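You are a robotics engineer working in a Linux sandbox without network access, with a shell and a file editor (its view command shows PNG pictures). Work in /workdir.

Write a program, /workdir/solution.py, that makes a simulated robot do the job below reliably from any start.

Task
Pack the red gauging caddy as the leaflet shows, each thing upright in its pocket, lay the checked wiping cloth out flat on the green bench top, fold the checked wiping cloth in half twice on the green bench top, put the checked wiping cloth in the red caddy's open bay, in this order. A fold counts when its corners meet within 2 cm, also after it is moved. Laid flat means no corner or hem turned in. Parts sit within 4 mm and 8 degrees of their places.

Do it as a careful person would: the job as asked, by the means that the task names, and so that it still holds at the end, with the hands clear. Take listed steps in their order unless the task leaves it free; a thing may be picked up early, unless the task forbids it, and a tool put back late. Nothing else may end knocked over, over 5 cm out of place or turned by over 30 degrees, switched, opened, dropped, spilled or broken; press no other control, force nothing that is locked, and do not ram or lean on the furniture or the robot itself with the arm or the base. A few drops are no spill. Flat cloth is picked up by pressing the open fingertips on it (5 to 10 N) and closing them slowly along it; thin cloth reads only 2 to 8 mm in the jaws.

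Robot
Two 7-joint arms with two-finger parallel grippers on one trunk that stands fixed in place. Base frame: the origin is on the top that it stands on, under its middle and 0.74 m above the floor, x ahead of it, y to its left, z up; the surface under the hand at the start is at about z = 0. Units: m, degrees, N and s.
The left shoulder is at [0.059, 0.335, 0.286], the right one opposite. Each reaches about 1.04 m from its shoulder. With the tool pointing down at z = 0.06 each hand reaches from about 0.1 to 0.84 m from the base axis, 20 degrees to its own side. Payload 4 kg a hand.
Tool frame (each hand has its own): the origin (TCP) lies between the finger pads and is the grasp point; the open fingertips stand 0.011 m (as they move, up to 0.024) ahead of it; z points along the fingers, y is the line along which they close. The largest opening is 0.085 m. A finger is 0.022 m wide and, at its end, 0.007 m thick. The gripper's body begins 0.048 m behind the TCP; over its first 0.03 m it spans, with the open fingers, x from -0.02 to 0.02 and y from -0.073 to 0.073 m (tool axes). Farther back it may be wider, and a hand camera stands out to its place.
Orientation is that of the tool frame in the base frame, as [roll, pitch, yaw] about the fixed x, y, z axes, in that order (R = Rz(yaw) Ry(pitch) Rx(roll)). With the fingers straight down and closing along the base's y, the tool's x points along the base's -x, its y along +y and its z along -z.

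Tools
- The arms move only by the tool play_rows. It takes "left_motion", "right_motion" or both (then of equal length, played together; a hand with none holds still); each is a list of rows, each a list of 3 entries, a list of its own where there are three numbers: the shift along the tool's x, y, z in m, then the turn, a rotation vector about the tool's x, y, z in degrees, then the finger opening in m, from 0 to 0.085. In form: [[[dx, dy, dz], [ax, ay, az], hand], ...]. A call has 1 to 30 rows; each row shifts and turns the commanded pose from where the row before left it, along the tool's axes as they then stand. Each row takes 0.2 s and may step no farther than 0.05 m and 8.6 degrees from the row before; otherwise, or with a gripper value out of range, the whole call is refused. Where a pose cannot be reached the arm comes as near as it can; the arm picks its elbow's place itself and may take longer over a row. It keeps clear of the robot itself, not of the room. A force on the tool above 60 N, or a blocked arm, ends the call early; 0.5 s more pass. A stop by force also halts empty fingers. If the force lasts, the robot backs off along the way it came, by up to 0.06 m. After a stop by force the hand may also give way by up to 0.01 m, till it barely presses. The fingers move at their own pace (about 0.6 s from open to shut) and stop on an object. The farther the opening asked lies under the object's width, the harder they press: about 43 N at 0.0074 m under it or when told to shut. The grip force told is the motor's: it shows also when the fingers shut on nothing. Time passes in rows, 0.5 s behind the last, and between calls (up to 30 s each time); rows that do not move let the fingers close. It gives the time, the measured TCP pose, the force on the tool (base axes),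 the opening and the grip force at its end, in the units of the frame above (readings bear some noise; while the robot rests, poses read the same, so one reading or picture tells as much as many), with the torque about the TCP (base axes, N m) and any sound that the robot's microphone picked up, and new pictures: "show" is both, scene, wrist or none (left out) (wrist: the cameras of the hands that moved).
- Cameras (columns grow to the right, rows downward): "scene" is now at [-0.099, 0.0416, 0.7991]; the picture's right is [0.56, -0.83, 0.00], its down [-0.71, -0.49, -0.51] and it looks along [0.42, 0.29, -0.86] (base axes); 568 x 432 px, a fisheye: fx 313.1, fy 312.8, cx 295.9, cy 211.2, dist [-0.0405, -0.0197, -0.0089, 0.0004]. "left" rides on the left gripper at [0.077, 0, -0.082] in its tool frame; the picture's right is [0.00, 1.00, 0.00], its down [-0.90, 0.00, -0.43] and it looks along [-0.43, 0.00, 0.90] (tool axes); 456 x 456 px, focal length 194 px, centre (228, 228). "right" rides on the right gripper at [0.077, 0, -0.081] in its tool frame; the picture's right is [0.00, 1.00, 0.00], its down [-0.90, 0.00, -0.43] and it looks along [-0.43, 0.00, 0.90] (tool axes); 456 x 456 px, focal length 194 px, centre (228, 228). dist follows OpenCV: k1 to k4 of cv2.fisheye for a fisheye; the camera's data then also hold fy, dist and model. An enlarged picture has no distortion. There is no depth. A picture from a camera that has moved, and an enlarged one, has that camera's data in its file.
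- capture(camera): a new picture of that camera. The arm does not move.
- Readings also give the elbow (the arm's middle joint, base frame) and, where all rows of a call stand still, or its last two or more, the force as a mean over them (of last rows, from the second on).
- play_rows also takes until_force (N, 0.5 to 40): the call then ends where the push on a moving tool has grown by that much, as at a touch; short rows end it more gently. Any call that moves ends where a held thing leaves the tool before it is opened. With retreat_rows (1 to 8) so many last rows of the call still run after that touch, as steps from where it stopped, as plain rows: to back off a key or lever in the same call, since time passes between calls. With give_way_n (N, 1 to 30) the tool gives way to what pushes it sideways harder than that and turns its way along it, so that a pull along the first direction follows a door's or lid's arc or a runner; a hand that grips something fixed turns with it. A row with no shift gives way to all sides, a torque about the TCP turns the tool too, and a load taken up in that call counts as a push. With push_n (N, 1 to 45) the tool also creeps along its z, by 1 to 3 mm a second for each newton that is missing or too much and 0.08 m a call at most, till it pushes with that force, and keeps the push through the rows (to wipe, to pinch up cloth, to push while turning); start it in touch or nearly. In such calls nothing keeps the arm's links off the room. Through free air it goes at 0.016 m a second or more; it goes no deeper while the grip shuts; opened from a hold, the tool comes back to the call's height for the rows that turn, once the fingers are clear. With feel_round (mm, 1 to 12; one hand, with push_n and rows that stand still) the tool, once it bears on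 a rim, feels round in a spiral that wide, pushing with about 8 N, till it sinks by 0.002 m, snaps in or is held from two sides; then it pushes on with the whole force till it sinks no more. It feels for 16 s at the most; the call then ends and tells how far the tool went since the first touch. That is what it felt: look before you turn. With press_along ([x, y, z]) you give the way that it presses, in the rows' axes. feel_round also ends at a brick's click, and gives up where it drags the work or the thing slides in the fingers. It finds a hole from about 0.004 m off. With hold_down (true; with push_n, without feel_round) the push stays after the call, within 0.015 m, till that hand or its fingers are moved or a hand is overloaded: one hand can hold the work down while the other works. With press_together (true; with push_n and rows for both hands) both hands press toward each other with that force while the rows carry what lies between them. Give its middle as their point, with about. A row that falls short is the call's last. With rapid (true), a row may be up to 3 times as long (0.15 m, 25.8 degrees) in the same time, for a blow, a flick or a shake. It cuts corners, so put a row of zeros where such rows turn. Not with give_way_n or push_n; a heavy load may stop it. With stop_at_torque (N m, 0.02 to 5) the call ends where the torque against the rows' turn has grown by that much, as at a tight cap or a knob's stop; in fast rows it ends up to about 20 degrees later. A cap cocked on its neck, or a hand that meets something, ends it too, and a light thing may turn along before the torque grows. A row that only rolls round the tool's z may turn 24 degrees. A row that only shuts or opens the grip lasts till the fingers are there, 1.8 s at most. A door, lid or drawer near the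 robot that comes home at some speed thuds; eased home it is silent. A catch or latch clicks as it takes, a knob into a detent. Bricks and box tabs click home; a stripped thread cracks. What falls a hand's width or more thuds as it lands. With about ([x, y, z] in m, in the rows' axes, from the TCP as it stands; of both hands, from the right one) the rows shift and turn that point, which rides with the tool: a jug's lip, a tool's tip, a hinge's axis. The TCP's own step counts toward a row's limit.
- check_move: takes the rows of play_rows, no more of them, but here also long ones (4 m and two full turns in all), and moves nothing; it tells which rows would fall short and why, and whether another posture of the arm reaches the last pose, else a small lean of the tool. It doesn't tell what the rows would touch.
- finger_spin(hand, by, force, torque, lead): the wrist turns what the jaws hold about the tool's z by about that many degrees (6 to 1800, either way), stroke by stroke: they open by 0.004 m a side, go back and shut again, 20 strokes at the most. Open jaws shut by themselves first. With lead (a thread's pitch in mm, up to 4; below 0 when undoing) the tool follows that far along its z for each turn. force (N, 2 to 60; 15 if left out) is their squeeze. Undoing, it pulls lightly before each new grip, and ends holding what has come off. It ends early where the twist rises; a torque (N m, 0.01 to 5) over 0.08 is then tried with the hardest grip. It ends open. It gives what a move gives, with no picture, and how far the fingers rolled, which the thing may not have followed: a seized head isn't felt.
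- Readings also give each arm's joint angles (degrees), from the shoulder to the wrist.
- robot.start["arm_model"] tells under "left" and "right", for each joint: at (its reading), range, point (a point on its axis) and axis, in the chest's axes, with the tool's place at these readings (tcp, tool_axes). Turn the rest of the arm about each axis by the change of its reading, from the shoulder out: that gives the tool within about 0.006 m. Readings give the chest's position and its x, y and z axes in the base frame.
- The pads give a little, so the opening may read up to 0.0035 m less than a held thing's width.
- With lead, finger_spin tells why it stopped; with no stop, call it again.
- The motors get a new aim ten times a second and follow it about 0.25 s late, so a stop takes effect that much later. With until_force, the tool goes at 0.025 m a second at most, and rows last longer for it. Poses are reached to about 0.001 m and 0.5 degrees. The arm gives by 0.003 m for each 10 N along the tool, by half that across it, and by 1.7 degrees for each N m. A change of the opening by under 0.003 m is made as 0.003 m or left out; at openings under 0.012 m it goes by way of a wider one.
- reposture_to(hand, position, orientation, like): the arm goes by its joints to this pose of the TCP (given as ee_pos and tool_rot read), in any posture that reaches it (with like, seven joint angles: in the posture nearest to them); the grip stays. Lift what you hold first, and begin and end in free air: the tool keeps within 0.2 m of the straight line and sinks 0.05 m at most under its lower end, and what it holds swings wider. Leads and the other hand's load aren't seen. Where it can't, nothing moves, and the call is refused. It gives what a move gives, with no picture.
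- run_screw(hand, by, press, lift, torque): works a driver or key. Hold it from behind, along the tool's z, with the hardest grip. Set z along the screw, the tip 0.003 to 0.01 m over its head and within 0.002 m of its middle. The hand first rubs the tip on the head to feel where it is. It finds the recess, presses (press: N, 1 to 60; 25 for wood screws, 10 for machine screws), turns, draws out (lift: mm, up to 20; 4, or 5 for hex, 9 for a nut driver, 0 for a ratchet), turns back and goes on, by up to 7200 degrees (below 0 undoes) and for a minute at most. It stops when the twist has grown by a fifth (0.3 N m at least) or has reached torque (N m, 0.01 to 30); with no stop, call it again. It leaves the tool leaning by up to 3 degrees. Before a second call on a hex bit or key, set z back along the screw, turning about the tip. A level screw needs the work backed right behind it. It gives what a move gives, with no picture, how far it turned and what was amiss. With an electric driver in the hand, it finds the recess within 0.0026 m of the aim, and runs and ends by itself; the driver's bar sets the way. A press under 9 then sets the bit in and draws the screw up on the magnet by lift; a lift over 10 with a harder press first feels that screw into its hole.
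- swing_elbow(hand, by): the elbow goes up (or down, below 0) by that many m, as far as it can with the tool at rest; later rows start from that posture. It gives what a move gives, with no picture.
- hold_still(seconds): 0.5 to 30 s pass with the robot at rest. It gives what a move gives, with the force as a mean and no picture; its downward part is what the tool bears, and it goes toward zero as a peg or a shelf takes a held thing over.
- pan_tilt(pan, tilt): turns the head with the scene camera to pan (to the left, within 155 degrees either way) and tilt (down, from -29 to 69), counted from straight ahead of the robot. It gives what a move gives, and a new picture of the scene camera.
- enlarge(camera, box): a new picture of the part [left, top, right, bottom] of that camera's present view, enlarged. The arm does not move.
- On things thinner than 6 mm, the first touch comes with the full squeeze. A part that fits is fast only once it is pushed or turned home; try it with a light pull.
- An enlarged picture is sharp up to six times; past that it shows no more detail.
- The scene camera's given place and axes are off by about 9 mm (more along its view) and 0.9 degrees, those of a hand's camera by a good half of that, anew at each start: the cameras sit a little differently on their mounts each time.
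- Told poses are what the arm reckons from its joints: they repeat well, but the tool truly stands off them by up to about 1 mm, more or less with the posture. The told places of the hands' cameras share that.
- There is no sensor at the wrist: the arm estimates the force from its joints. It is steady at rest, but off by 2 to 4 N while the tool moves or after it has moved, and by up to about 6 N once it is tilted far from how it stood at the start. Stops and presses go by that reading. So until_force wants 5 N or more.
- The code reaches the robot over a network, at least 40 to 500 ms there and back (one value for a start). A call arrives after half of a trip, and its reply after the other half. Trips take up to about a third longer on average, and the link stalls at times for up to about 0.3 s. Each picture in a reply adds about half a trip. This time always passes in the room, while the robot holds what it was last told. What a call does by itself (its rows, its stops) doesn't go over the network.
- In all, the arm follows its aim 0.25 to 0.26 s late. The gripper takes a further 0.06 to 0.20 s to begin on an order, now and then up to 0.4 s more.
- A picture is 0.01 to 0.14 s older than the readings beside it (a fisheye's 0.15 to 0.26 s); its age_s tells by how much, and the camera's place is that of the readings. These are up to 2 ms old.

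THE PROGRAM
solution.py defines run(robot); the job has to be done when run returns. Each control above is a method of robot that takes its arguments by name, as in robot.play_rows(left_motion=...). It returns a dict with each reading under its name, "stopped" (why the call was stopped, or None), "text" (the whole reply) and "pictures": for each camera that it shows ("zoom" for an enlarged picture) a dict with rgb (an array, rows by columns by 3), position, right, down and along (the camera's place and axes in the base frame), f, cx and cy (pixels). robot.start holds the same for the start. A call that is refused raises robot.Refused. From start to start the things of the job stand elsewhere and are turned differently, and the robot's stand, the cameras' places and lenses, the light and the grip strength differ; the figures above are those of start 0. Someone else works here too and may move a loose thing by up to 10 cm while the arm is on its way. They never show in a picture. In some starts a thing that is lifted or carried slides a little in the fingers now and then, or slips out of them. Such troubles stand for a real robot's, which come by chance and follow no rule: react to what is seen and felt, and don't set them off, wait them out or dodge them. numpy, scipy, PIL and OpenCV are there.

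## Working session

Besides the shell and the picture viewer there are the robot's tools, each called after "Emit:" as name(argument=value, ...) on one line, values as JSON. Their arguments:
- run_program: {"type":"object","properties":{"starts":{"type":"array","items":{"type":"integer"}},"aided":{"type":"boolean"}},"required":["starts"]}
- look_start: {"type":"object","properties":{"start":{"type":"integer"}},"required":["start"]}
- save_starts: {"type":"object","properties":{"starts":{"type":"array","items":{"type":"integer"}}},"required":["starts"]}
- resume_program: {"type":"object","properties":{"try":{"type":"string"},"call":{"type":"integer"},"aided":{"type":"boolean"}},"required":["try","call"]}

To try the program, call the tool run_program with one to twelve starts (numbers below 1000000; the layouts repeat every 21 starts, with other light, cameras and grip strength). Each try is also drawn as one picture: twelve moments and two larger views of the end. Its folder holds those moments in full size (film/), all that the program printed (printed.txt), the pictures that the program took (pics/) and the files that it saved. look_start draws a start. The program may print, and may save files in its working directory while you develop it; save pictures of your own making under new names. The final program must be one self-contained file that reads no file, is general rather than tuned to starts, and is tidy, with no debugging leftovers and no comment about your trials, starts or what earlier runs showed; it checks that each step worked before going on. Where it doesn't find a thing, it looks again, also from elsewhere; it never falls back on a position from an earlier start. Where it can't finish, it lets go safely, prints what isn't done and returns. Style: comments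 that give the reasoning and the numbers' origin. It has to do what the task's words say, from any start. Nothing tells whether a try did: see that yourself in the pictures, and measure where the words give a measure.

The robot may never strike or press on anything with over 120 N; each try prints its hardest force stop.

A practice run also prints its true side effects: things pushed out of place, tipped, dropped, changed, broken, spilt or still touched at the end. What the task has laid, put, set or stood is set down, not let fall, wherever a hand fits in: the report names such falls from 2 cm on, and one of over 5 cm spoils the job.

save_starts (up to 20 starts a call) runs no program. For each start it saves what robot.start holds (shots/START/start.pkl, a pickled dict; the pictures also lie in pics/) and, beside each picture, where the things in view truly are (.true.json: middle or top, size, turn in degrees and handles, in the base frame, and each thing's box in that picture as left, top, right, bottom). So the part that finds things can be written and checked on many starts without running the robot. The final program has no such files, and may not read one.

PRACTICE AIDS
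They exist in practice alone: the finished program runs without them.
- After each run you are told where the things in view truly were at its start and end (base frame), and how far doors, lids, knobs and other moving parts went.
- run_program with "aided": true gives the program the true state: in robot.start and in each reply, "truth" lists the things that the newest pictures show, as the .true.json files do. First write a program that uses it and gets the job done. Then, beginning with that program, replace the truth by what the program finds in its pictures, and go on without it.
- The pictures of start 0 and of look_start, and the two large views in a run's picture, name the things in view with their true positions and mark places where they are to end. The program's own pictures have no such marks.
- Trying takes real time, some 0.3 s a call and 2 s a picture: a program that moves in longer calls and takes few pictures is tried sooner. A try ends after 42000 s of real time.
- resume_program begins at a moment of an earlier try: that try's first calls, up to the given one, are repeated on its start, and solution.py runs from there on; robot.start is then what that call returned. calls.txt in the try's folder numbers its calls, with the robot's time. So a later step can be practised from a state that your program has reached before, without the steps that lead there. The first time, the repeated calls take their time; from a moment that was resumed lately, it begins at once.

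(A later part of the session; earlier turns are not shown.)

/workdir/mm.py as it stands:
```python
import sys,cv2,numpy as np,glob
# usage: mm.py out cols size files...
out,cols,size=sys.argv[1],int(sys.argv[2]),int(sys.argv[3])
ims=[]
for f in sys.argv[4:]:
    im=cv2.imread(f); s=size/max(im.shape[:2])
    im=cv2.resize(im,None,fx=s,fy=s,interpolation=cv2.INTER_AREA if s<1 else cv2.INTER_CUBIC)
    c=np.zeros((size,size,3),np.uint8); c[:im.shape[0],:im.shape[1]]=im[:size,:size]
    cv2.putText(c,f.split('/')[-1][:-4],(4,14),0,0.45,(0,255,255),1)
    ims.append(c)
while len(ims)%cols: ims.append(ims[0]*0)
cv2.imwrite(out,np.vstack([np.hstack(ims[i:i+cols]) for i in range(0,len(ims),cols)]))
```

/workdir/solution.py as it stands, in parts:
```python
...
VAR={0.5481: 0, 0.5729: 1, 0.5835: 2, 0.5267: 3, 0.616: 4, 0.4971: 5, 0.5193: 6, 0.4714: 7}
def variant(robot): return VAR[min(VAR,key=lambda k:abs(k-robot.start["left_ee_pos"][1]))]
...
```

```bash
cd /workdir; for R in $(ls -d runs/* | tail -4); do echo $R; cat $R/printed.txt | cut -c1-220; done;  python3 mm.py /tmp/a.png 5 360 $(for R in $(ls -d runs/* | tail -4); do ls $R/pics/*zoom.png; done)
```

```text
runs/006_start0
start    t=0 real=0 w=0.0851 [[826, 120, 2], [635, 167, 14], [887, -10, 2], [1011, -51, 1]] 0.69 0.026
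pinch end [0.5025, 0.6957, 0.026] [-0.2, -1.5, 6.1] 0.0 None 14.3
mid      t=16 real=232 w=0.0000 [[829, 122, 2], [638, 167, 10], [887, -11, 2], [1011, -51, 1]] 0.69 0.028
end      t=17 real=237 w=0.0000 [[829, 122, 2], [638, 167, 10], [887, -11, 2], [1011, -51, 1]] 0.69 0.028
let go   t=18 real=242 w=0.0301 [[829, 122, 2], [638, 167, 10], [887, -11, 2], [1011, -51, 1]] 0.69 0.028
pinch end [0.6213, 0.5986, 0.0257] [1.1, -2.2, 5.7] 0.0 None 23.5
mid      t=26 real=307 w=0.0000 [[829, 121, 2], [641, 165, 17], [887, -12, 2], [1012, -52, 1]] 0.68 0.028
end      t=27 real=314 w=0.0000 [[829, 121, 2], [641, 165, 17], [887, -12, 2], [1012, -52, 1]] 0.68 0.028
let go   t=29 real=320 w=0.0301 [[829, 121, 2], [641, 165, 17], [887, -12, 2], [1012, -52, 1]] 0.68 0.028
look     t=31 real=327 w=0.0301 [[829, 121, 2], [641, 165, 17], [887, -12, 2], [1012, -52, 1]] 0.68 0.028
left at [0.4466 0.6212 0.0729] err [ 0.0082 -0.0018  0.0419] q [1.4, 92.9, 114.2, 98.6, -89.3, 114.4, -175.1] F [2.3, -0.5, 1.3] w 0.0301 []
pinch end [0.4465, 0.6215, 0.064] [1.1, -0.6, 1.4] 0.0 None 35.9
left at [0.4466 0.6216 0.0642] err [-0.1173 -0.0142 -0.0842] q [1.6, 93.5, 113.2, 99.0, -90.0, 113.5, -175.2] F [1.2, -0.8, 0.6] w 0.0 []
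mid      t=37 real=350 w=0.0000 [[829, 121, 2], [641, 165, 17], [887, -12, 2], [1012, -52, 1]] 0.68 0.028
left at [0.448  0.6209 0.0639] err [-0.2412 -0.0276  0.0341] q [2.4, 91.3, 110.4, 98.8, -88.2, 110.5, -175.3] F [0.5, -0.4, 0.2] w 0.0 []
end      t=37 real=353 w=0.0000 [[829, 121, 2], [641, 165, 17], [887, -12, 2], [1012, -52, 1]] 0.68 0.028
left at [0.448  0.6209 0.064 ] err [-0.2664 -0.0302 -0.0201] q [2.4, 91.3, 110.4, 98.8, -88.2, 110.5, -175.3] F [0.5, -0.4, 0.1] w 0.0301 []
let go   t=39 real=357 w=0.0301 [[829, 121, 2], [641, 165, 17], [887, -12, 2], [1012, -52, 1]] 0.68 0.028
look     t=41 real=366 w=0.0301 [[829, 121, 2], [641, 165, 17], [887, -12, 2], [1012, -52, 1]] 0.68 0.028
runs/006_start11
start    t=0 real=0 w=0.0851 [[824, 103, 2], [633, 151, 14], [885, -26, 2], [1009, -67, 1]] 0.69 0.026
pinch end [0.5127, 0.6837, 0.026] [0.2, -1.0, 5.8] 0.0 None 9.6
mid      t=11 real=144 w=0.0000 [[830, 105, 2], [636, 151, 11], [886, -26, 2], [1009, -67, 1]] 0.69 0.028
end      t=12 real=150 w=0.0000 [[830, 105, 2], [636, 151, 11], [886, -26, 2], [1009, -67, 1]] 0.69 0.028
let go   t=14 real=155 w=0.0299 [[830, 105, 2], [636, 151, 11], [886, -26, 2], [1009, -67, 1]] 0.69 0.028
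pinch end [0.63, 0.5857, 0.0259] [-1.7, 0.1, 5.4] 0.0 None 23.9
mid      t=26 real=310 w=0.0000 [[831, 104, 2], [637, 148, 14], [886, -28, 2], [1010, -68, 1]] 0.69 0.028
end      t=28 real=317 w=0.0000 [[831, 104, 2], [637, 148, 14], [886, -28, 2], [1010, -68, 1]] 0.69 0.028
let go   t=29 real=321 w=0.0299 [[831, 104, 2], [637, 148, 14], [886, -28, 2], [1010, -68, 1]] 0.69 0.028
look     t=31 real=332 w=0.0299 [[831, 104, 2], [637, 148, 14], [886, -28, 2], [1010, -68, 1]] 0.69 0.028
pinch end [0.4458, 0.6114, 0.0252] [-0.5, 0.6, 5.2] 0.0028 None 42.1
mid      t=44 real=465 w=0.0021 [[830, 65, 52], [824, 44, 11], [878, -23, 2], [1004, -58, 1]] 0.4 0.128
left at [0.6267 0.6282 0.1367] err [-0.0725 -0.0078  0.1069] q [-24.4, 76.6, 29.7, 3.3, -23.1, 115.4, -94.1] F [-1.6, -0.5, 1.6] w 0.0021 []
end      t=46 real=494 w=0.0021 [[856, 33, 43], [844, 23, 12], [878, -23, 2], [1004, -58, 1]] 0.33 0.118
left at [0.6263 0.6286 0.1359] err [-0.0981 -0.01    0.0518] q [-24.4, 76.6, 29.7, 3.6, -23.1, 115.2, -94.0] F [-1.4, -0.6, 1.5] w 0.0299 []
let go   t=48 real=511 w=0.0299 [[868, 24, 18], [837, 29, 16], [878, -23, 2], [1004, -58, 1]] 0.34 0.055
look     t=51 real=533 w=0.0299 [[868, 24, 18], [837, 29, 16], [878, -23, 2], [1004, -58, 1]] 0.34 0.055
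runs/006_start15
start    t=0 real=0 w=0.0853 [[825, 110, 2], [630, 132, 14], [904, -10, 2], [1032, -35, 1]] 0.7 0.026
pinch end [0.506, 0.6889, 0.0258] [-0.7, -0.1, 6.3] 0.0 None 9.7
mid      t=11 real=154 w=0.0000 [[827, 112, 2], [633, 131, 10], [904, -11, 2], [1032, -35, 1]] 0.69 0.028
end      t=13 real=162 w=0.0000 [[827, 112, 2], [633, 131, 10], [904, -11, 2], [1032, -35, 1]] 0.69 0.028
let go   t=15 real=168 w=0.0300 [[827, 112, 2], [633, 131, 10], [904, -11, 2], [1032, -35, 1]] 0.69 0.028
pinch end [0.6362, 0.6095, 0.0258] [-0.8, -0.7, 6.0] 0.0 None 21.1
mid      t=24 real=251 w=0.0000 [[827, 110, 2], [636, 129, 16], [909, -13, 2], [1034, -35, 1]] 0.68 0.028
end      t=26 real=260 w=0.0000 [[827, 110, 2], [636, 129, 16], [909, -13, 2], [1034, -35, 1]] 0.68 0.028
let go   t=27 real=268 w=0.0300 [[827, 110, 2], [636, 129, 16], [909, -13, 2], [1034, -35, 1]] 0.68 0.028
look     t=30 real=280 w=0.0300 [[827, 110, 2], [636, 129, 16], [909, -13, 2], [1034, -35, 1]] 0.68 0.028
left at [0.5357 0.6521 0.083 ] err [ 0.0022 -0.0056  0.052 ] q [-1.1, 84.2, 103.2, 77.2, -87.1, 104.1, -175.4] F [-1.3, 0.1, -1.3] w 0.03 []
pinch end [0.5361, 0.6518, 0.0659] [-0.3, -0.5, 0.2] 0.0 None 36.3
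left at [0.5361 0.6518 0.0662] err [-0.104  -0.0234 -0.0622] q [-0.9, 85.4, 101.9, 77.9, -87.8, 102.7, -175.2] F [-0.1, -0.5, 0.2] w 0.0 []
mid      t=37 real=309 w=0.0000 [[827, 110, 2], [636, 129, 16], [909, -13, 2], [1034, -35, 1]] 0.68 0.028
left at [0.5375 0.6515 0.0661] err [-0.209  -0.0411  0.0363] q [-0.6, 84.0, 99.6, 77.7, -86.0, 100.7, -175.5] F [-0.8, 0.4, -1.7] w 0.0 []
end      t=38 real=313 w=0.0000 [[827, 110, 2], [636, 129, 16], [909, -13, 2], [1034, -35, 1]] 0.68 0.028
left at [0.5374 0.6515 0.0659] err [-0.2337 -0.0472 -0.0182] q [-0.6, 84.0, 99.7, 77.7, -86.0, 100.7, -175.5] F [-0.9, 0.3, -1.7] w 0.03 []
let go   t=40 real=319 w=0.0300 [[827, 110, 2], [636, 129, 16], [909, -13, 2], [1034, -35, 1]] 0.68 0.028
look     t=43 real=330 w=0.0300 [[827, 110, 2], [636, 129, 16], [909, -13, 2], [1034, -35, 1]] 0.68 0.028
left at [0.4154 0.5651 0.101 ] err [0.0325 0.0138 0.07  ] q [7.5, 91.2, 118.7, 109.2, -81.4, 117.3, -175.1] F [-0.1, -0.2, 0.8] w 0.03 []
pinch end [0.4154, 0.5651, 0.0921] [-0.2, -0.4, 0.3] 0.0 None 48.2
left at [0.4141 0.5638 0.0914] err [-0.096  -0.0289 -0.037 ] q [7.4, 92.6, 118.4, 109.6, -82.3, 117.6, -175.1] F [-0.3, -0.5, 0.2] w 0.0 []
mid      t=49 real=352 w=0.0000 [[827, 110, 2], [636, 129, 16], [909, -13, 2], [1034, -35, 1]] 0.68 0.028
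left at [0.4141 0.5638 0.0915] err [-0.2229 -0.0702  0.0617] q [7.4, 92.6, 118.4, 109.6, -82.3, 117.6, -175.1] F [-0.4, -0.5, 0.2] w 0.0 []
end      t=50 real=356 w=0.0000 [[827, 110, 2], [636, 129, 16], [909, -13, 2], [1034, -35, 1]] 0.68 0.028
left at [0.4147 0.5643 0.0913] err [-0.2469 -0.0759  0.0072] q [7.4, 92.6, 118.3, 109.4, -82.4, 117.6, -175.3] F [-1.3, -0.4, 0.1] w 0.03 []
let go   t=52 real=361 w=0.0300 [[827, 110, 2], [636, 129, 16], [909, -13, 2], [1034, -35, 1]] 0.68 0.028
look     t=54 real=371 w=0.0300 [[827, 110, 2], [636, 129, 16], [909, -13, 2], [1034, -35, 1]] 0.68 0.028
runs/006_start7
start    t=0 real=0 w=0.0851 [[822, 102, 2], [632, 158, 14], [875, -30, 2], [998, -77, 1]] 0.7 0.026
pinch end [0.5137, 0.68, 0.0263] [0.5, -1.4, 6.9] 0.0 None 10.1
mid      t=12 real=160 w=0.0000 [[820, 104, 2], [634, 158, 11], [877, -30, 2], [998, -77, 1]] 0.69 0.027
end      t=13 real=167 w=0.0000 [[820, 104, 2], [634, 158, 11], [877, -30, 2], [998, -77, 1]] 0.69 0.027
let go   t=15 real=173 w=0.0299 [[820, 104, 2], [634, 158, 11], [877, -30, 2], [998, -77, 1]] 0.69 0.027
pinch end [0.6257, 0.5778, 0.0261] [-2.1, 0.3, 5.7] 0.0 None 20.4
mid      t=23 real=244 w=0.0000 [[820, 103, 2], [636, 156, 14], [874, -31, 2], [999, -77, 1]] 0.68 0.028
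end      t=25 real=253 w=0.0000 [[820, 103, 2], [636, 156, 14], [874, -31, 2], [999, -77, 1]] 0.68 0.028
let go   t=26 real=260 w=0.0299 [[820, 103, 2], [636, 156, 14], [874, -31, 2], [999, -77, 1]] 0.68 0.028
look     t=29 real=272 w=0.0299 [[820, 103, 2], [636, 156, 14], [874, -31, 2], [999, -77, 1]] 0.68 0.028
left at [0.4414 0.6084 0.0596] err [-0.0016  0.0006  0.0286] q [4.6, 90.6, 108.8, 102.3, -87.0, 108.3, -175.2] F [-0.1, 0.6, 0.4] w 0.0299 []
pinch end [0.4413, 0.6081, 0.0456] [0.8, 1.7, 0.5] 0.0 None 34.8
left at [0.4413 0.6082 0.0457] err [-0.1281 -0.0075 -0.0327] q [4.9, 91.6, 107.3, 102.8, -88.2, 107.1, -175.3] F [0.8, 1.8, 0.5] w 0.0 []
mid      t=36 real=299 w=0.0000 [[820, 103, 2], [636, 156, 14], [874, -31, 2], [999, -77, 1]] 0.68 0.028
left at [0.4413 0.6082 0.0457] err [-0.2544 -0.0155  0.0159] q [4.9, 91.6, 107.3, 102.8, -88.2, 107.1, -175.3] F [0.9, 1.7, 0.4] w 0.0 []
end      t=37 real=304 w=0.0000 [[820, 103, 2], [636, 156, 14], [874, -31, 2], [999, -77, 1]] 0.68 0.028
left at [0.4413 0.6082 0.0457] err [-0.2797 -0.0171 -0.0384] q [4.9, 91.6, 107.3, 102.8, -88.2, 107.1, -175.3] F [0.8, 1.6, 0.4] w 0.0299 []
let go   t=38 real=309 w=0.0299 [[820, 103, 2], [636, 156, 14], [874, -31, 2], [999, -77, 1]] 0.68 0.028
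look     t=41 real=320 w=0.0299 [[820, 103, 2], [636, 156, 14], [874, -31, 2], [999, -77, 1]] 0.68 0.028
```

View /tmp/a.png

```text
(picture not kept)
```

```bash
cd /workdir
cat > lib0.py <<'E'
import numpy as np, time
from scipy.spatial.transform import Rotation as Rot
np.set_printoptions(precision=4,suppress=True,linewidth=200)
LOG=open('log.txt','w')
def log(*a): print(*a,file=LOG,flush=True)
Z=np.array([0,0,1.]); BM=np.array([[1,1,0],[-1,1,0],[0,0,2**.5]])/2**.5
U,V=BM[0],BM[1]
BASE={'left':np.array([0.06,0.33,0]),'right':np.array([0.06,-0.33,0])}
def unit(v): v=np.array(v,float); return v/np.linalg.norm(v)
def flat(v): return np.array([v[0],v[1],0.0])
def az(d): return np.degrees(np.arctan2(d[1],d[0]))
def dirn(a): return np.array([np.cos(np.radians(a)),np.sin(np.radians(a)),0])
def Rm(rpy): return Rot.from_euler('xyz',rpy,degrees=True).as_matrix()
def tip(w): return .024-.057*(.995-np.sqrt(1-(-.1+w/.114)**2))
def ori(psi,lean=(0,0,0)):
    """lean: horizontal vector, degrees, toward which the body leans"""
    return Rot.from_rotvec(np.cross(Z,lean),degrees=True).as_matrix()@Rot.from_euler('z',psi,degrees=True).as_matrix()@np.diag([-1.,1,-1])
def split(R):
    up=-R[:,2]; ax=np.cross(Z,up); s=np.linalg.norm(ax); ang=np.degrees(np.arctan2(s,up[2]))
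    lean=flat(up)/max(s,1e-9)*ang
    R0=Rot.from_rotvec(-np.cross(Z,lean),degrees=True).as_matrix()@R
    return az(-R0[:,0]),lean
def rel(h,p,psi): return (psi-az(p-BASE[h]))%360
class Bot:
    def __init__(s,robot): s.r=robot; s.last=robot.start; s.g={'left':0.085,'right':0.085}; s.t0=time.time()
    def pose(s,h): return np.array(s.last[h+'_ee_pos']),Rm(s.last[h+'_tool_rot'])
    def rows(s,h,way,step=0.045,turn=8.3):
        p,R=s.pose(h); out=[]
        for q,Q,g in way:
            q=np.array(q,float); Q=R if Q is None else Q; g=s.g[h] if g is None else g; s.g[h]=g
            (a,la),(b,lb)=split(R),split(Q)
            da=rel(h,q,b)-rel(h,p,a)+(az(q-BASE[h])-az(p-BASE[h])+180)%360-180
            n=max(1,int(np.ceil(max(np.linalg.norm(q-p)/step,1.03*np.hypot(da,np.linalg.norm(lb-la))/turn))))
            for i in range(1,n+1):
                N=ori(a+da*i/n,la+(lb-la)*i/n)
                out.append([(R.T@(q-p)/n).tolist(),Rot.from_matrix(R.T@N).as_rotvec(degrees=True).tolist(),float(g)]); R=N
            p=q
        return out
    def go(s,h,way,step=0.045,turn=8.3,**k):
        rows=s.rows(h,way,step,turn)
        for i in range(0,len(rows),30):
            kk=dict(k)
            if i+30<len(rows): kk.pop('show',None)
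            s.last=s.r.play_rows(**{h+'_motion':rows[i:i+30]},**kk)
            if s.last['stopped']: (k.get('until_force') or log('STOP',s.last['stopped'])); break
        p,R=s.pose(h)
        if not k.get('until_force') and np.linalg.norm(p-way[-1][0])>0.008: log(h,'SHORT at',p,'err',np.round(p-way[-1][0],4),'q',s.last[h+'_joint angles'])
        return s.last
def cloth(r):
    for t in r.get('truth',[]):
        if 'cloth' in t['name']: return t
def corners(r): return np.array(cloth(r)['own_corners'])
def head(p,d,near=180,h='left'):
    """heading with the closing line along d; near: wished heading relative to the azimuth"""
    c=[az(d)-90,az(d)+90]
    return min(c,key=lambda a:abs(rel(h,p,a)-near))
def say(b,tag):
    t=cloth(b.last); C=np.array(t['own_corners'])@BM.T
    log('%-7s t=%.0f real=%.0f w=%.1f'%(tag,b.last['t'],time.time()-b.t0,b.last['left_grip_width']*1000),' '.join('%d,%d,%d'%tuple(c) for c in np.round(C*1000)),t['lies_open'],t['top_z'])
def shot(b,box=(128,170,328,370)): b.r.enlarge(camera='left',box=list(box))
def pinch(b,p,R,w=0.03,n=6,st=0.004,z0=0.06,pics=False):
    p=flat(p); ax=R[:,2]
    b.go('left',[(p-ax*(z0+0.02),R,w),(p-ax*(tip(w)+0.007),R,w)])
    b.go('left',[(p-ax*(tip(w)-0.006),R,w)],until_force=5.0)
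    z=b.pose('left')[0][2]
    if pics: shot(b)
    ws=list(np.arange(w-st,0.011,-st))+[0]
    r=b.last=b.r.play_rows(left_motion=[[[0,0,0],[0,0,0],w]]*3+[[[0,0,0],[0,0,0],float(x)] for x in ws],push_n=n)
    b.g['left']=0
    if pics: shot(b)
    log('  pinch w %.3f n %d st %.3f touch %.4f end z %.4f F %.1f -> %.1f mm'%(w,n,st,z-tip(w),r['left_ee_pos'][2],r['left_ft_force'][2],r['left_grip_width']*1000),r['stopped'] or '')
    return r['left_grip_width']>0.001
def over(b,c=(0.56,0.62)):
    p=np.array([c[0],c[1],0.27])
    b.go('left',[(p,ori(-45),0.085)])
    b.r.enlarge(camera='left',box=[78,0,378,300]); say(b,'look'); return corners(b.last)
def carry(b,p,q,h,R0,R1,zend=0.006,n=8,w=0.03):
    way=[]
    for i in range(1,n+1):
        a=np.pi*i/n; s=(1-np.cos(a))/2
        R=R0@Rot.from_rotvec(Rot.from_matrix(R0.T@R1).as_rotvec()*i/n).as_matrix()
        way.append((flat(p+(q-p)*s)+Z*(h*np.sin(a)+zend*s+0.002)-R[:,2]*0.024,R,None))
    b.go('left',way[:n//2],step=0.025); say(b,'mid')
    b.go('left',way[n//2:],step=0.025); say(b,'end')
    e=way[-1][0]
    b.go('left',[(e,R1,w),(e-R1[:,2]*0.06,R1,w)],step=0.02); say(b,'let go')
def flap(b,k):
    C=corners(b.last); m=flat(C[1]+C[3])/2; h=flat(C[3]-C[1])/2; n=np.array([-h[1],h[0],0])
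    goal={0:m+n,2:m-n}[k]
    d=unit(flat(goal-C[k])); bis=unit(m-goal); bi=bis-2*(bis@d)*d
    return flat(C[k]),bi,goal,bis,d
E
cat > mk.py <<'E'
# mk.py exp.py start...  -> solution.py = lib0 + VAR table + exp
import sys,pickle
tab={}
for i,s in enumerate(sys.argv[2:]):
    d=pickle.load(open(f'shots/{s}/start.pkl','rb')); tab[d['left_ee_pos'][1]]=i
open('solution.py','w').write(open('lib0.py').read()+'\nVAR=%r\ndef variant(robot): return VAR[min(VAR,key=lambda k:abs(k-robot.start["left_ee_pos"][1]))]\n'%tab+open(sys.argv[1]).read())
print(tab)
E
cat > e1.py <<'E'
def run(robot):
    b=Bot(robot); v=variant(robot)
    # w, n, step, outer finger from corner, across
    P=[(0.045,6,0.004,0.012,0),(0.045,10,0.004,0.012,0),(0.045,6,0.012,0.012,0),(0.03,10,0.004,0.012,0),(0.045,8,0.004,0.002,0),(0.045,8,0.004,0.035,1),(0.06,8,0.006,0.005,0),None][v]
    log('variant',P); say(b,'start')
    for k in(0,2):
        c,bi,goal,bis,d=flap(b,k)
        if P is None:
            p=c+bi*0.02; R=ori(head(p,d,250)); L=np.linalg.norm(goal-c)
            b.go('left',[(p+Z*0.08,R,0.0),(p+Z*0.031,R,0)])
            b.go('left',[(p+Z*0.018,R,0)],until_force=5.0)
            b.go('left',[(b.pose('left')[0]+d*L*0.4,R,0)],step=0.01,push_n=4); say(b,'drag'); shot(b)
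            b.go('left',[(b.pose('left')[0]+d*L*0.4,R,0)],step=0.01,push_n=4); say(b,'drag'); shot(b)
            b.go('left',[(b.pose('left')[0]+Z*0.06,R,0)]); say(b,'up')
            continue
        w,n,st,e,across=P
        s=e if across else e+w/2
        p=c+bi*s; R=ori(head(p,np.cross(Z,bi) if across else bi,230))
        ok=pinch(b,p,R,w,n,st,pics=True); say(b,'pinched')
        b.go('left',[(p+Z*0.06,R,0)],step=0.02); say(b,'lifted'); shot(b)
        if ok:
            q=goal+bis*(s+0.005); lean=-bis*10
            way=[((p+q)/2+Z*0.085,R,0),(q+Z*0.035,R,0)]
            b.go('left',way,step=0.02); say(b,'end')
            b.go('left',[(q+Z*0.035,R,0.04),(q+Z*0.1,R,0.04)],step=0.02); say(b,'let go')
    over(b)
E
python3 mk.py e1.py 0 11 15 7 8 10 1 2
```

```text
{0.5481: 0, 0.5729: 1, 0.5835: 2, 0.5267: 3, 0.616: 4, 0.4971: 5, 0.5193: 6, 0.4714: 7}
```

Emit:
run_program(starts=[0,11,15,7,8,10,1,2], aided=true)

```text
start 0: the program ran to its end; ended at 30 s after 18 calls; force stops 0; side effects: none; picture: runs/007_start0/film.png
truly, at the start (base frame, m): dip bottle middle [0.298, 0.128, 0.048], turned -137.0 degrees; dip bottle middle [0.243, 0.079, 0.048], turned -117.0 degrees; dip tape middle [0.052, 0.214, 0.032], turned -108.0 degrees; water paste tub middle [0.218, -0.088, 0.026], turned 87.0 degrees; fuel paste tub middle [0.141, 0.153, 0.029], turned -145.0 degrees; dip weight middle [0.173, 0.233, 0.044], turned -79.0 degrees; safety torch middle [0.194, 0.035, 0.048], turned 150.0 degrees; cased thermometer middle [0.117, -0.018, 0.072], turned -135.0 degrees; checked wiping cloth middle [0.543, 0.629, 0.004], its own corners [[0.499, 0.669, 0.002], [0.331, 0.567, 0.014], [0.634, 0.62, 0.002], [0.751, 0.679, 0.001]],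 69% lying open; green bench top top [0.403, 0.304, 0.0], turned -135.0 degrees; red caddy's open bay top [0.218, 0.425, 0.004], turned -135.0 degrees; leaflet middle [0.519, 0.106, 0.133], turned -142.0 degrees; gauging caddy middle [0.269, 0.375, 0.019], turned -135.0 degrees
truly, at the end (base frame, m): dip bottle middle [0.298, 0.128, 0.048], turned -137.0 degrees; dip bottle middle [0.243, 0.079, 0.048], turned -117.0 degrees; dip tape middle [0.052, 0.214, 0.032], turned -108.0 degrees; water paste tub middle [0.218, -0.088, 0.026], turned 87.0 degrees; fuel paste tub middle [0.141, 0.153, 0.029], turned -145.0 degrees; dip weight middle [0.173, 0.233, 0.044], turned -79.0 degrees; safety torch middle [0.194, 0.035, 0.048], turned 150.0 degrees; cased thermometer middle [0.117, -0.018, 0.072], turned -135.0 degrees; checked wiping cloth middle [0.559, 0.532, 0.008], its own corners [[0.532, 0.586, 0.002], [0.358, 0.574, 0.019], [0.611, 0.477, 0.011], [0.728, 0.486, 0.002]], 57% lying open; green bench top top [0.403, 0.304, 0.0], turned -135.0 degrees; red caddy's open bay top [0.218, 0.425, 0.004], turned -135.0 degrees; leaflet middle [0.519, 0.106, 0.133], turned -142.0 degrees; gauging caddy middle [0.269, 0.375, 0.019], turned -135.0 degrees

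start 11: the program ran to its end; ended at 37 s after 20 calls; force stops 0; side effects: none; picture: runs/007_start11/film.png
truly, at the start (base frame, m): dip bottle middle [0.293, 0.136, 0.048], turned 113.0 degrees; dip bottle middle [0.033, 0.1, 0.048], turned -54.0 degrees; dip tape middle [0.269, 0.01, 0.032], turned 86.0 degrees; water paste tub middle [0.119, 0.221, 0.026], turned -74.0 degrees; fuel paste tub middle [0.194, 0.11, 0.029], turned 120.0 degrees; dip weight middle [0.218, 0.171, 0.044], turned 165.0 degrees; safety torch middle [0.227, -0.073, 0.048], turned 21.0 degrees; cased thermometer middle [0.117, -0.018, 0.072], turned -135.0 degrees; checked wiping cloth middle [0.553, 0.616, 0.004], its own corners [[0.51, 0.656, 0.002], [0.341, 0.554, 0.014], [0.644, 0.607, 0.002], [0.761, 0.666, 0.001]], 69% lying open; green bench top top [0.403, 0.304, 0.0], turned -135.0 degrees; red caddy's open bay top [0.218, 0.425, 0.004], turned -135.0 degrees; leaflet middle [0.563, 0.16, 0.133], turned -132.0 degrees; gauging caddy middle [0.269, 0.375, 0.019], turned -135.0 degrees
truly, at the end (base frame, m): dip bottle middle [0.293, 0.136, 0.048], turned 113.0 degrees; dip bottle middle [0.033, 0.1, 0.048], turned -54.0 degrees; dip tape middle [0.269, 0.01, 0.032], turned 86.0 degrees; water paste tub middle [0.119, 0.221, 0.026], turned -74.0 degrees; fuel paste tub middle [0.194, 0.11, 0.029], turned 120.0 degrees; dip weight middle [0.218, 0.171, 0.044], turned 165.0 degrees; safety torch middle [0.227, -0.073, 0.048], turned 21.0 degrees; cased thermometer middle [0.117, -0.018, 0.072], turned -135.0 degrees; checked wiping cloth middle [0.567, 0.525, 0.006], its own corners [[0.535, 0.585, 0.029], [0.368, 0.576, 0.02], [0.603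, 0.456, 0.005], [0.747, 0.452, 0.001]], 58% lying open; green bench top top [0.403, 0.304, 0.0], turned -135.0 degrees; red caddy's open bay top [0.218, 0.425, 0.004], turned -135.0 degrees; leaflet middle [0.563, 0.16, 0.133], turned -132.0 degrees

start 15: the program ran to its end; ended at 46 s after 20 calls; force stops 0; side effects: none; picture: runs/007_start15/film.png
truly, at the start (base frame, m): dip bottle middle [0.144, 0.283, 0.048], turned -111.0 degrees; dip bottle middle [0.151, -0.139, 0.048], turned 76.0 degrees; dip tape middle [0.057, 0.176, 0.032], turned -18.0 degrees; water paste tub middle [0.194, 0.19, 0.026], turned 51.0 degrees; fuel paste tub middle [0.253, -0.045, 0.029], turned 27.0 degrees; dip weight middle [0.279, 0.136, 0.044], turned 41.0 degrees; safety torch middle [0.202, 0.045, 0.048], turned 47.0 degrees; cased thermometer middle [0.117, -0.018, 0.072], turned -135.0 degrees; checked wiping cloth middle [0.554, 0.628, 0.004], its own corners [[0.506, 0.661, 0.002], [0.352, 0.539, 0.014], [0.646, 0.632, 0.002], [0.754, 0.705, 0.001]], 70% lying open; green bench top top [0.403, 0.304, 0.0], turned -135.0 degrees; red caddy's open bay top [0.218, 0.425, 0.004], turned -135.0 degrees; leaflet middle [0.514, 0.101, 0.133], turned -138.0 degrees; gauging caddy middle [0.269, 0.375, 0.019], turned -135.0 degrees
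truly, at the end (base frame, m): dip bottle middle [0.144, 0.283, 0.048], turned -111.0 degrees; dip bottle middle [0.151, -0.139, 0.048], turned 76.0 degrees; dip tape middle [0.057, 0.176, 0.032], turned -18.0 degrees; water paste tub middle [0.194, 0.19, 0.026], turned 51.0 degrees; fuel paste tub middle [0.253, -0.045, 0.029], turned 27.0 degrees; dip weight middle [0.279, 0.136, 0.044], turned 41.0 degrees; safety torch middle [0.202, 0.045, 0.048], turned 47.0 degrees; cased thermometer middle [0.117, -0.018, 0.072], turned -135.0 degrees; checked wiping cloth middle [0.585, 0.543, 0.006], its own corners [[0.605, 0.743, 0.001], [0.376, 0.555, 0.015], [0.643, 0.481, 0.02], [0.768, 0.475, 0.001]], 67% lying open; green bench top top [0.403, 0.304, 0.0], turned -135.0 degrees; red caddy's open bay top [0.218, 0.425, 0.004], turned -135.0 degrees; leaflet middle [0.514, 0.101, 0.133], turned -138.0 degrees; gauging caddy middle [0.269, 0.375, 0.019], turned -135.0 degrees

start 7: the program ran to its end; ended at 22 s after 16 calls; force stops 0; side effects: none; picture: runs/007_start7/film.png
truly, at the start (base frame, m): dip bottle middle [0.259, -0.035, 0.048], turned -109.0 degrees; dip bottle middle [0.255, 0.146, 0.048], turned -64.0 degrees; dip tape middle [0.148, 0.112, 0.032], turned 62.0 degrees; water paste tub middle [0.146, 0.254, 0.026], turned 67.0 degrees; fuel paste tub middle [0.168, -0.101, 0.029], turned 146.0 degrees; dip weight middle [0.194, 0.207, 0.044], turned -14.0 degrees; safety torch middle [0.089, 0.192, 0.048], turned 79.0 degrees; cased thermometer middle [0.117, -0.018, 0.072], turned -135.0 degrees; checked wiping cloth middle [0.55, 0.611, 0.004], its own corners [[0.509, 0.653, 0.002], [0.335, 0.559, 0.014],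 [0.64, 0.598, 0.002], [0.76, 0.651, 0.001]], 70% lying open; green bench top top [0.403, 0.304, 0.0], turned -135.0 degrees; red caddy's open bay top [0.218, 0.425, 0.004], turned -135.0 degrees; leaflet middle [0.484, 0.115, 0.133], turned -130.0 degrees; gauging caddy middle [0.269, 0.375, 0.019], turned -135.0 degrees
truly, at the end (base frame, m): dip bottle middle [0.259, -0.035, 0.048], turned -109.0 degrees; dip bottle middle [0.255, 0.146, 0.048], turned -64.0 degrees; dip tape middle [0.148, 0.112, 0.032], turned 62.0 degrees; water paste tub middle [0.146, 0.254, 0.026], turned 67.0 degrees; fuel paste tub middle [0.168, -0.101, 0.029], turned 146.0 degrees; dip weight middle [0.194, 0.207, 0.044], turned -14.0 degrees; safety torch middle [0.089, 0.192, 0.048], turned 79.0 degrees; cased thermometer middle [0.117, -0.018, 0.072], turned -135.0 degrees; checked wiping cloth middle [0.552, 0.616, 0.004], its own corners [[0.512, 0.655, 0.002], [0.34, 0.563, 0.015], [0.641, 0.598, 0.002], [0.762, 0.653, 0.001]], 68% lying open; green bench top top [0.403, 0.304, 0.0], turned -135.0 degrees; red caddy's open bay top [0.218, 0.425, 0.004], turned -135.0 degrees; leaflet middle [0.484, 0.115, 0.133], turned -130.0 degrees; gauging caddy middle [0.269, 0.375, 0.019], turned -135.0 degrees

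start 8: the program ran to its end; ended at 32 s after 18 calls; force stops 0; side effects: none; picture: runs/007_start8/film.png
truly, at the start (base frame, m): dip bottle middle [0.221, -0.088, 0.048], turned 107.0 degrees; dip bottle middle [0.236, 0.177, 0.048], turned -45.0 degrees; dip tape middle [0.093, 0.098, 0.032], turned -76.0 degrees; water paste tub middle [0.053, 0.197, 0.026], turned 164.0 degrees; fuel paste tub middle [0.167, 0.083, 0.029], turned 156.0 degrees; dip weight middle [0.187, 0.143, 0.044], turned -135.0 degrees; safety torch middle [0.299, 0.118, 0.048], turned 141.0 degrees; cased thermometer middle [0.117, -0.018, 0.072], turned -135.0 degrees; checked wiping cloth middle [0.547, 0.611, 0.004], its own corners [[0.497, 0.641, 0.002], [0.351, 0.508, 0.014], [0.639, 0.62, 0.002], [0.742, 0.7, 0.001]], 70% lying open; green bench top top [0.403, 0.304, 0.0], turned -135.0 degrees; red caddy's open bay top [0.218, 0.425, 0.004], turned -135.0 degrees; leaflet middle [0.462, 0.079, 0.133], turned -138.0 degrees; gauging caddy middle [0.269, 0.375, 0.019], turned -135.0 degrees
truly, at the end (base frame, m): dip bottle middle [0.221, -0.088, 0.048], turned 107.0 degrees; dip bottle middle [0.236, 0.177, 0.048], turned -45.0 degrees; dip tape middle [0.093, 0.098, 0.032], turned -76.0 degrees; water paste tub middle [0.053, 0.197, 0.026], turned 164.0 degrees; fuel paste tub middle [0.167, 0.083, 0.029], turned 156.0 degrees; dip weight middle [0.187, 0.143, 0.044], turned -135.0 degrees; safety torch middle [0.299, 0.118, 0.048], turned 141.0 degrees; cased thermometer middle [0.117, -0.018, 0.072], turned -135.0 degrees; checked wiping cloth middle [0.587, 0.506, 0.008], its own corners [[0.552, 0.556, 0.016], [0.385, 0.523, 0.012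], [0.637, 0.471, 0.019], [0.744, 0.525, 0.001]], 53% lying open; green bench top top [0.403, 0.304, 0.0], turned -135.0 degrees; red caddy's open bay top [0.218, 0.425, 0.004], turned -135.0 degrees; leaflet middle [0.462, 0.079, 0.133], turned -138.0 degrees; gauging caddy middle [0.269, 0.375, 0.019], turned -135.0 degrees

start 10: the program ran to its end; ended at 39 s after 20 calls; force stops 0; side effects: none; picture: runs/007_start10/film.png
truly, at the start (base frame, m): dip bottle middle [0.269, 0.095, 0.048], turned -19.0 degrees; dip bottle middle [0.373, 0.004, 0.048], turned 37.0 degrees; dip tape middle [0.277, -0.058, 0.032], turned -68.0 degrees; water paste tub middle [0.203, -0.002, 0.026], turned -106.0 degrees; fuel paste tub middle [-0.005, 0.275, 0.029], turned -99.0 degrees; dip weight middle [0.139, 0.119, 0.044], turned -71.0 degrees; safety torch middle [0.228, 0.157, 0.048], turned -1.0 degrees; cased thermometer middle [0.117, -0.018, 0.072], turned -135.0 degrees; checked wiping cloth middle [0.543, 0.649, 0.004], its own corners [[0.5, 0.689, 0.002], [0.33, 0.588, 0.014], [0.634, 0.639, 0.002], [0.752, 0.697, 0.001]], 69% lying open; green bench top top [0.403, 0.304, 0.0], turned -135.0 degrees; red caddy's open bay top [0.218, 0.425, 0.004], turned -135.0 degrees; leaflet middle [0.549, 0.217, 0.133], turned -139.0 degrees; gauging caddy middle [0.269, 0.375, 0.019], turned -135.0 degrees
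truly, at the end (base frame, m): dip bottle middle [0.269, 0.095, 0.048], turned -19.0 degrees; dip bottle middle [0.373, 0.004, 0.048], turned 37.0 degrees; dip tape middle [0.277, -0.058, 0.032], turned -68.0 degrees; water paste tub middle [0.203, -0.002, 0.026], turned -106.0 degrees; fuel paste tub middle [-0.005, 0.275, 0.029], turned -99.0 degrees; dip weight middle [0.139, 0.119, 0.044], turned -71.0 degrees; safety torch middle [0.228, 0.157, 0.048], turned -1.0 degrees; cased thermometer middle [0.117, -0.018, 0.072], turned -135.0 degrees; checked wiping cloth middle [0.514, 0.651, 0.007], its own corners [[0.504, 0.691, 0.009], [0.318, 0.721, 0.008], [0.565, 0.605, 0.029], [0.684, 0.645, 0.003]], 57% lying open; green bench top top [0.403, 0.304, 0.0], turned -135.0 degrees; red caddy's open bay top [0.218, 0.425, 0.004], turned -135.0 degrees; leaflet middle [0.549, 0.217, 0.133], turned -139.0 degrees; gauging caddy middle [0.269, 0.375, 0.019], turned -135.0 degrees

start 1: the program ran to its end; ended at 46 s after 20 calls; force stops 0; side effects: none; picture: runs/007_start1/film.png
truly, at the start (base frame, m): dip bottle middle [0.311, 0.118, 0.048], turned -59.0 degrees; dip bottle middle [0.179, -0.044, 0.048], turned -111.0 degrees; dip tape middle [0.153, 0.183, 0.032], turned 154.0 degrees; water paste tub middle [0.243, 0.081, 0.026], turned 42.0 degrees; fuel paste tub middle [0.04, 0.237, 0.029], turned -153.0 degrees; dip weight middle [0.225, 0.148, 0.044], turned -175.0 degrees; safety torch middle [0.179, 0.099, 0.048], turned 155.0 degrees; cased thermometer middle [0.117, -0.018, 0.072], turned -135.0 degrees; checked wiping cloth middle [0.512, 0.63, 0.004], its own corners [[0.464, 0.663, 0.002], [0.312, 0.537,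 0.014], [0.604, 0.635, 0.002], [0.711, 0.711, 0.001]], 69% lying open; green bench top top [0.403, 0.304, 0.0], turned -135.0 degrees; red caddy's open bay top [0.218, 0.425, 0.004], turned -135.0 degrees; leaflet middle [0.533, 0.13, 0.133], turned -134.0 degrees; gauging caddy middle [0.269, 0.375, 0.019], turned -135.0 degrees
truly, at the end (base frame, m): dip bottle middle [0.311, 0.118, 0.048], turned -59.0 degrees; dip bottle middle [0.179, -0.044, 0.048], turned -111.0 degrees; dip tape middle [0.153, 0.183, 0.032], turned 154.0 degrees; water paste tub middle [0.243, 0.081, 0.026], turned 42.0 degrees; fuel paste tub middle [0.04, 0.237, 0.029], turned -153.0 degrees; dip weight middle [0.225, 0.148, 0.044], turned -175.0 degrees; safety torch middle [0.179, 0.099, 0.048], turned 155.0 degrees; cased thermometer middle [0.117, -0.018, 0.072], turned -135.0 degrees; checked wiping cloth middle [0.506, 0.626, 0.008], its own corners [[0.524, 0.825, 0.001], [0.305, 0.626, 0.015], [0.567, 0.575, 0.012], [0.658, 0.61, 0.002]], 60% lying open; green bench top top [0.403, 0.304, 0.0], turned -135.0 degrees; red caddy's open bay top [0.218, 0.425, 0.004], turned -135.0 degrees; leaflet middle [0.533, 0.13, 0.133], turned -134.0 degrees; gauging caddy middle [0.269, 0.375, 0.019], turned -135.0 degrees

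start 2: the program ran to its end; ended at 20 s after 16 calls; force stops 0; side effects: none; picture: runs/007_start2/film.png
truly, at the start (base frame, m): dip bottle middle [0.305, 0.135, 0.048], turned -130.0 degrees; dip bottle middle [0.101, 0.233, 0.048], turned -79.0 degrees; dip tape middle [0.121, 0.073, 0.032], turned 85.0 degrees; water paste tub middle [0.2, 0.139, 0.026], turned 61.0 degrees; fuel paste tub middle [0.194, 0.004, 0.029], turned -86.0 degrees; dip weight middle [0.23, 0.082, 0.044], turned 33.0 degrees; safety torch middle [0.261, -0.026, 0.048], turned 18.0 degrees; cased thermometer middle [0.117, -0.018, 0.072], turned -135.0 degrees; checked wiping cloth middle [0.519, 0.596, 0.004], its own corners [[0.47, 0.629, 0.002], [0.317, 0.506, 0.014], [0.61, 0.599, 0.002], [0.719, 0.673, 0.001]], 69% lying open; green bench top top [0.403, 0.304, 0.0], turned -135.0 degrees; red caddy's open bay top [0.218, 0.425, 0.004], turned -135.0 degrees; leaflet middle [0.489, 0.114, 0.133], turned -136.0 degrees; gauging caddy middle [0.269, 0.375, 0.019], turned -135.0 degrees
truly, at the end (base frame, m): dip bottle middle [0.305, 0.135, 0.048], turned -130.0 degrees; dip bottle middle [0.101, 0.233, 0.048], turned -79.0 degrees; dip tape middle [0.121, 0.073, 0.032], turned 85.0 degrees; water paste tub middle [0.2, 0.139, 0.026], turned 61.0 degrees; fuel paste tub middle [0.194, 0.004, 0.029], turned -86.0 degrees; dip weight middle [0.23, 0.082, 0.044], turned 33.0 degrees; safety torch middle [0.261, -0.026, 0.048], turned 18.0 degrees; cased thermometer middle [0.117, -0.018, 0.072], turned -135.0 degrees; checked wiping cloth middle [0.492, 0.585, 0.005], its own corners [[0.469, 0.637, 0.002], [0.275, 0.606, 0.011], [0.568,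 0.542, 0.002], [0.696, 0.572, 0.001]], 68% lying open; green bench top top [0.403, 0.304, 0.0], turned -135.0 degrees; red caddy's open bay top [0.218, 0.425, 0.004], turned -135.0 degrees; leaflet middle [0.489, 0.114, 0.133], turned -136.0 degrees; gauging caddy middle [0.269, 0.375, 0.019], turned -135.0 degrees
```

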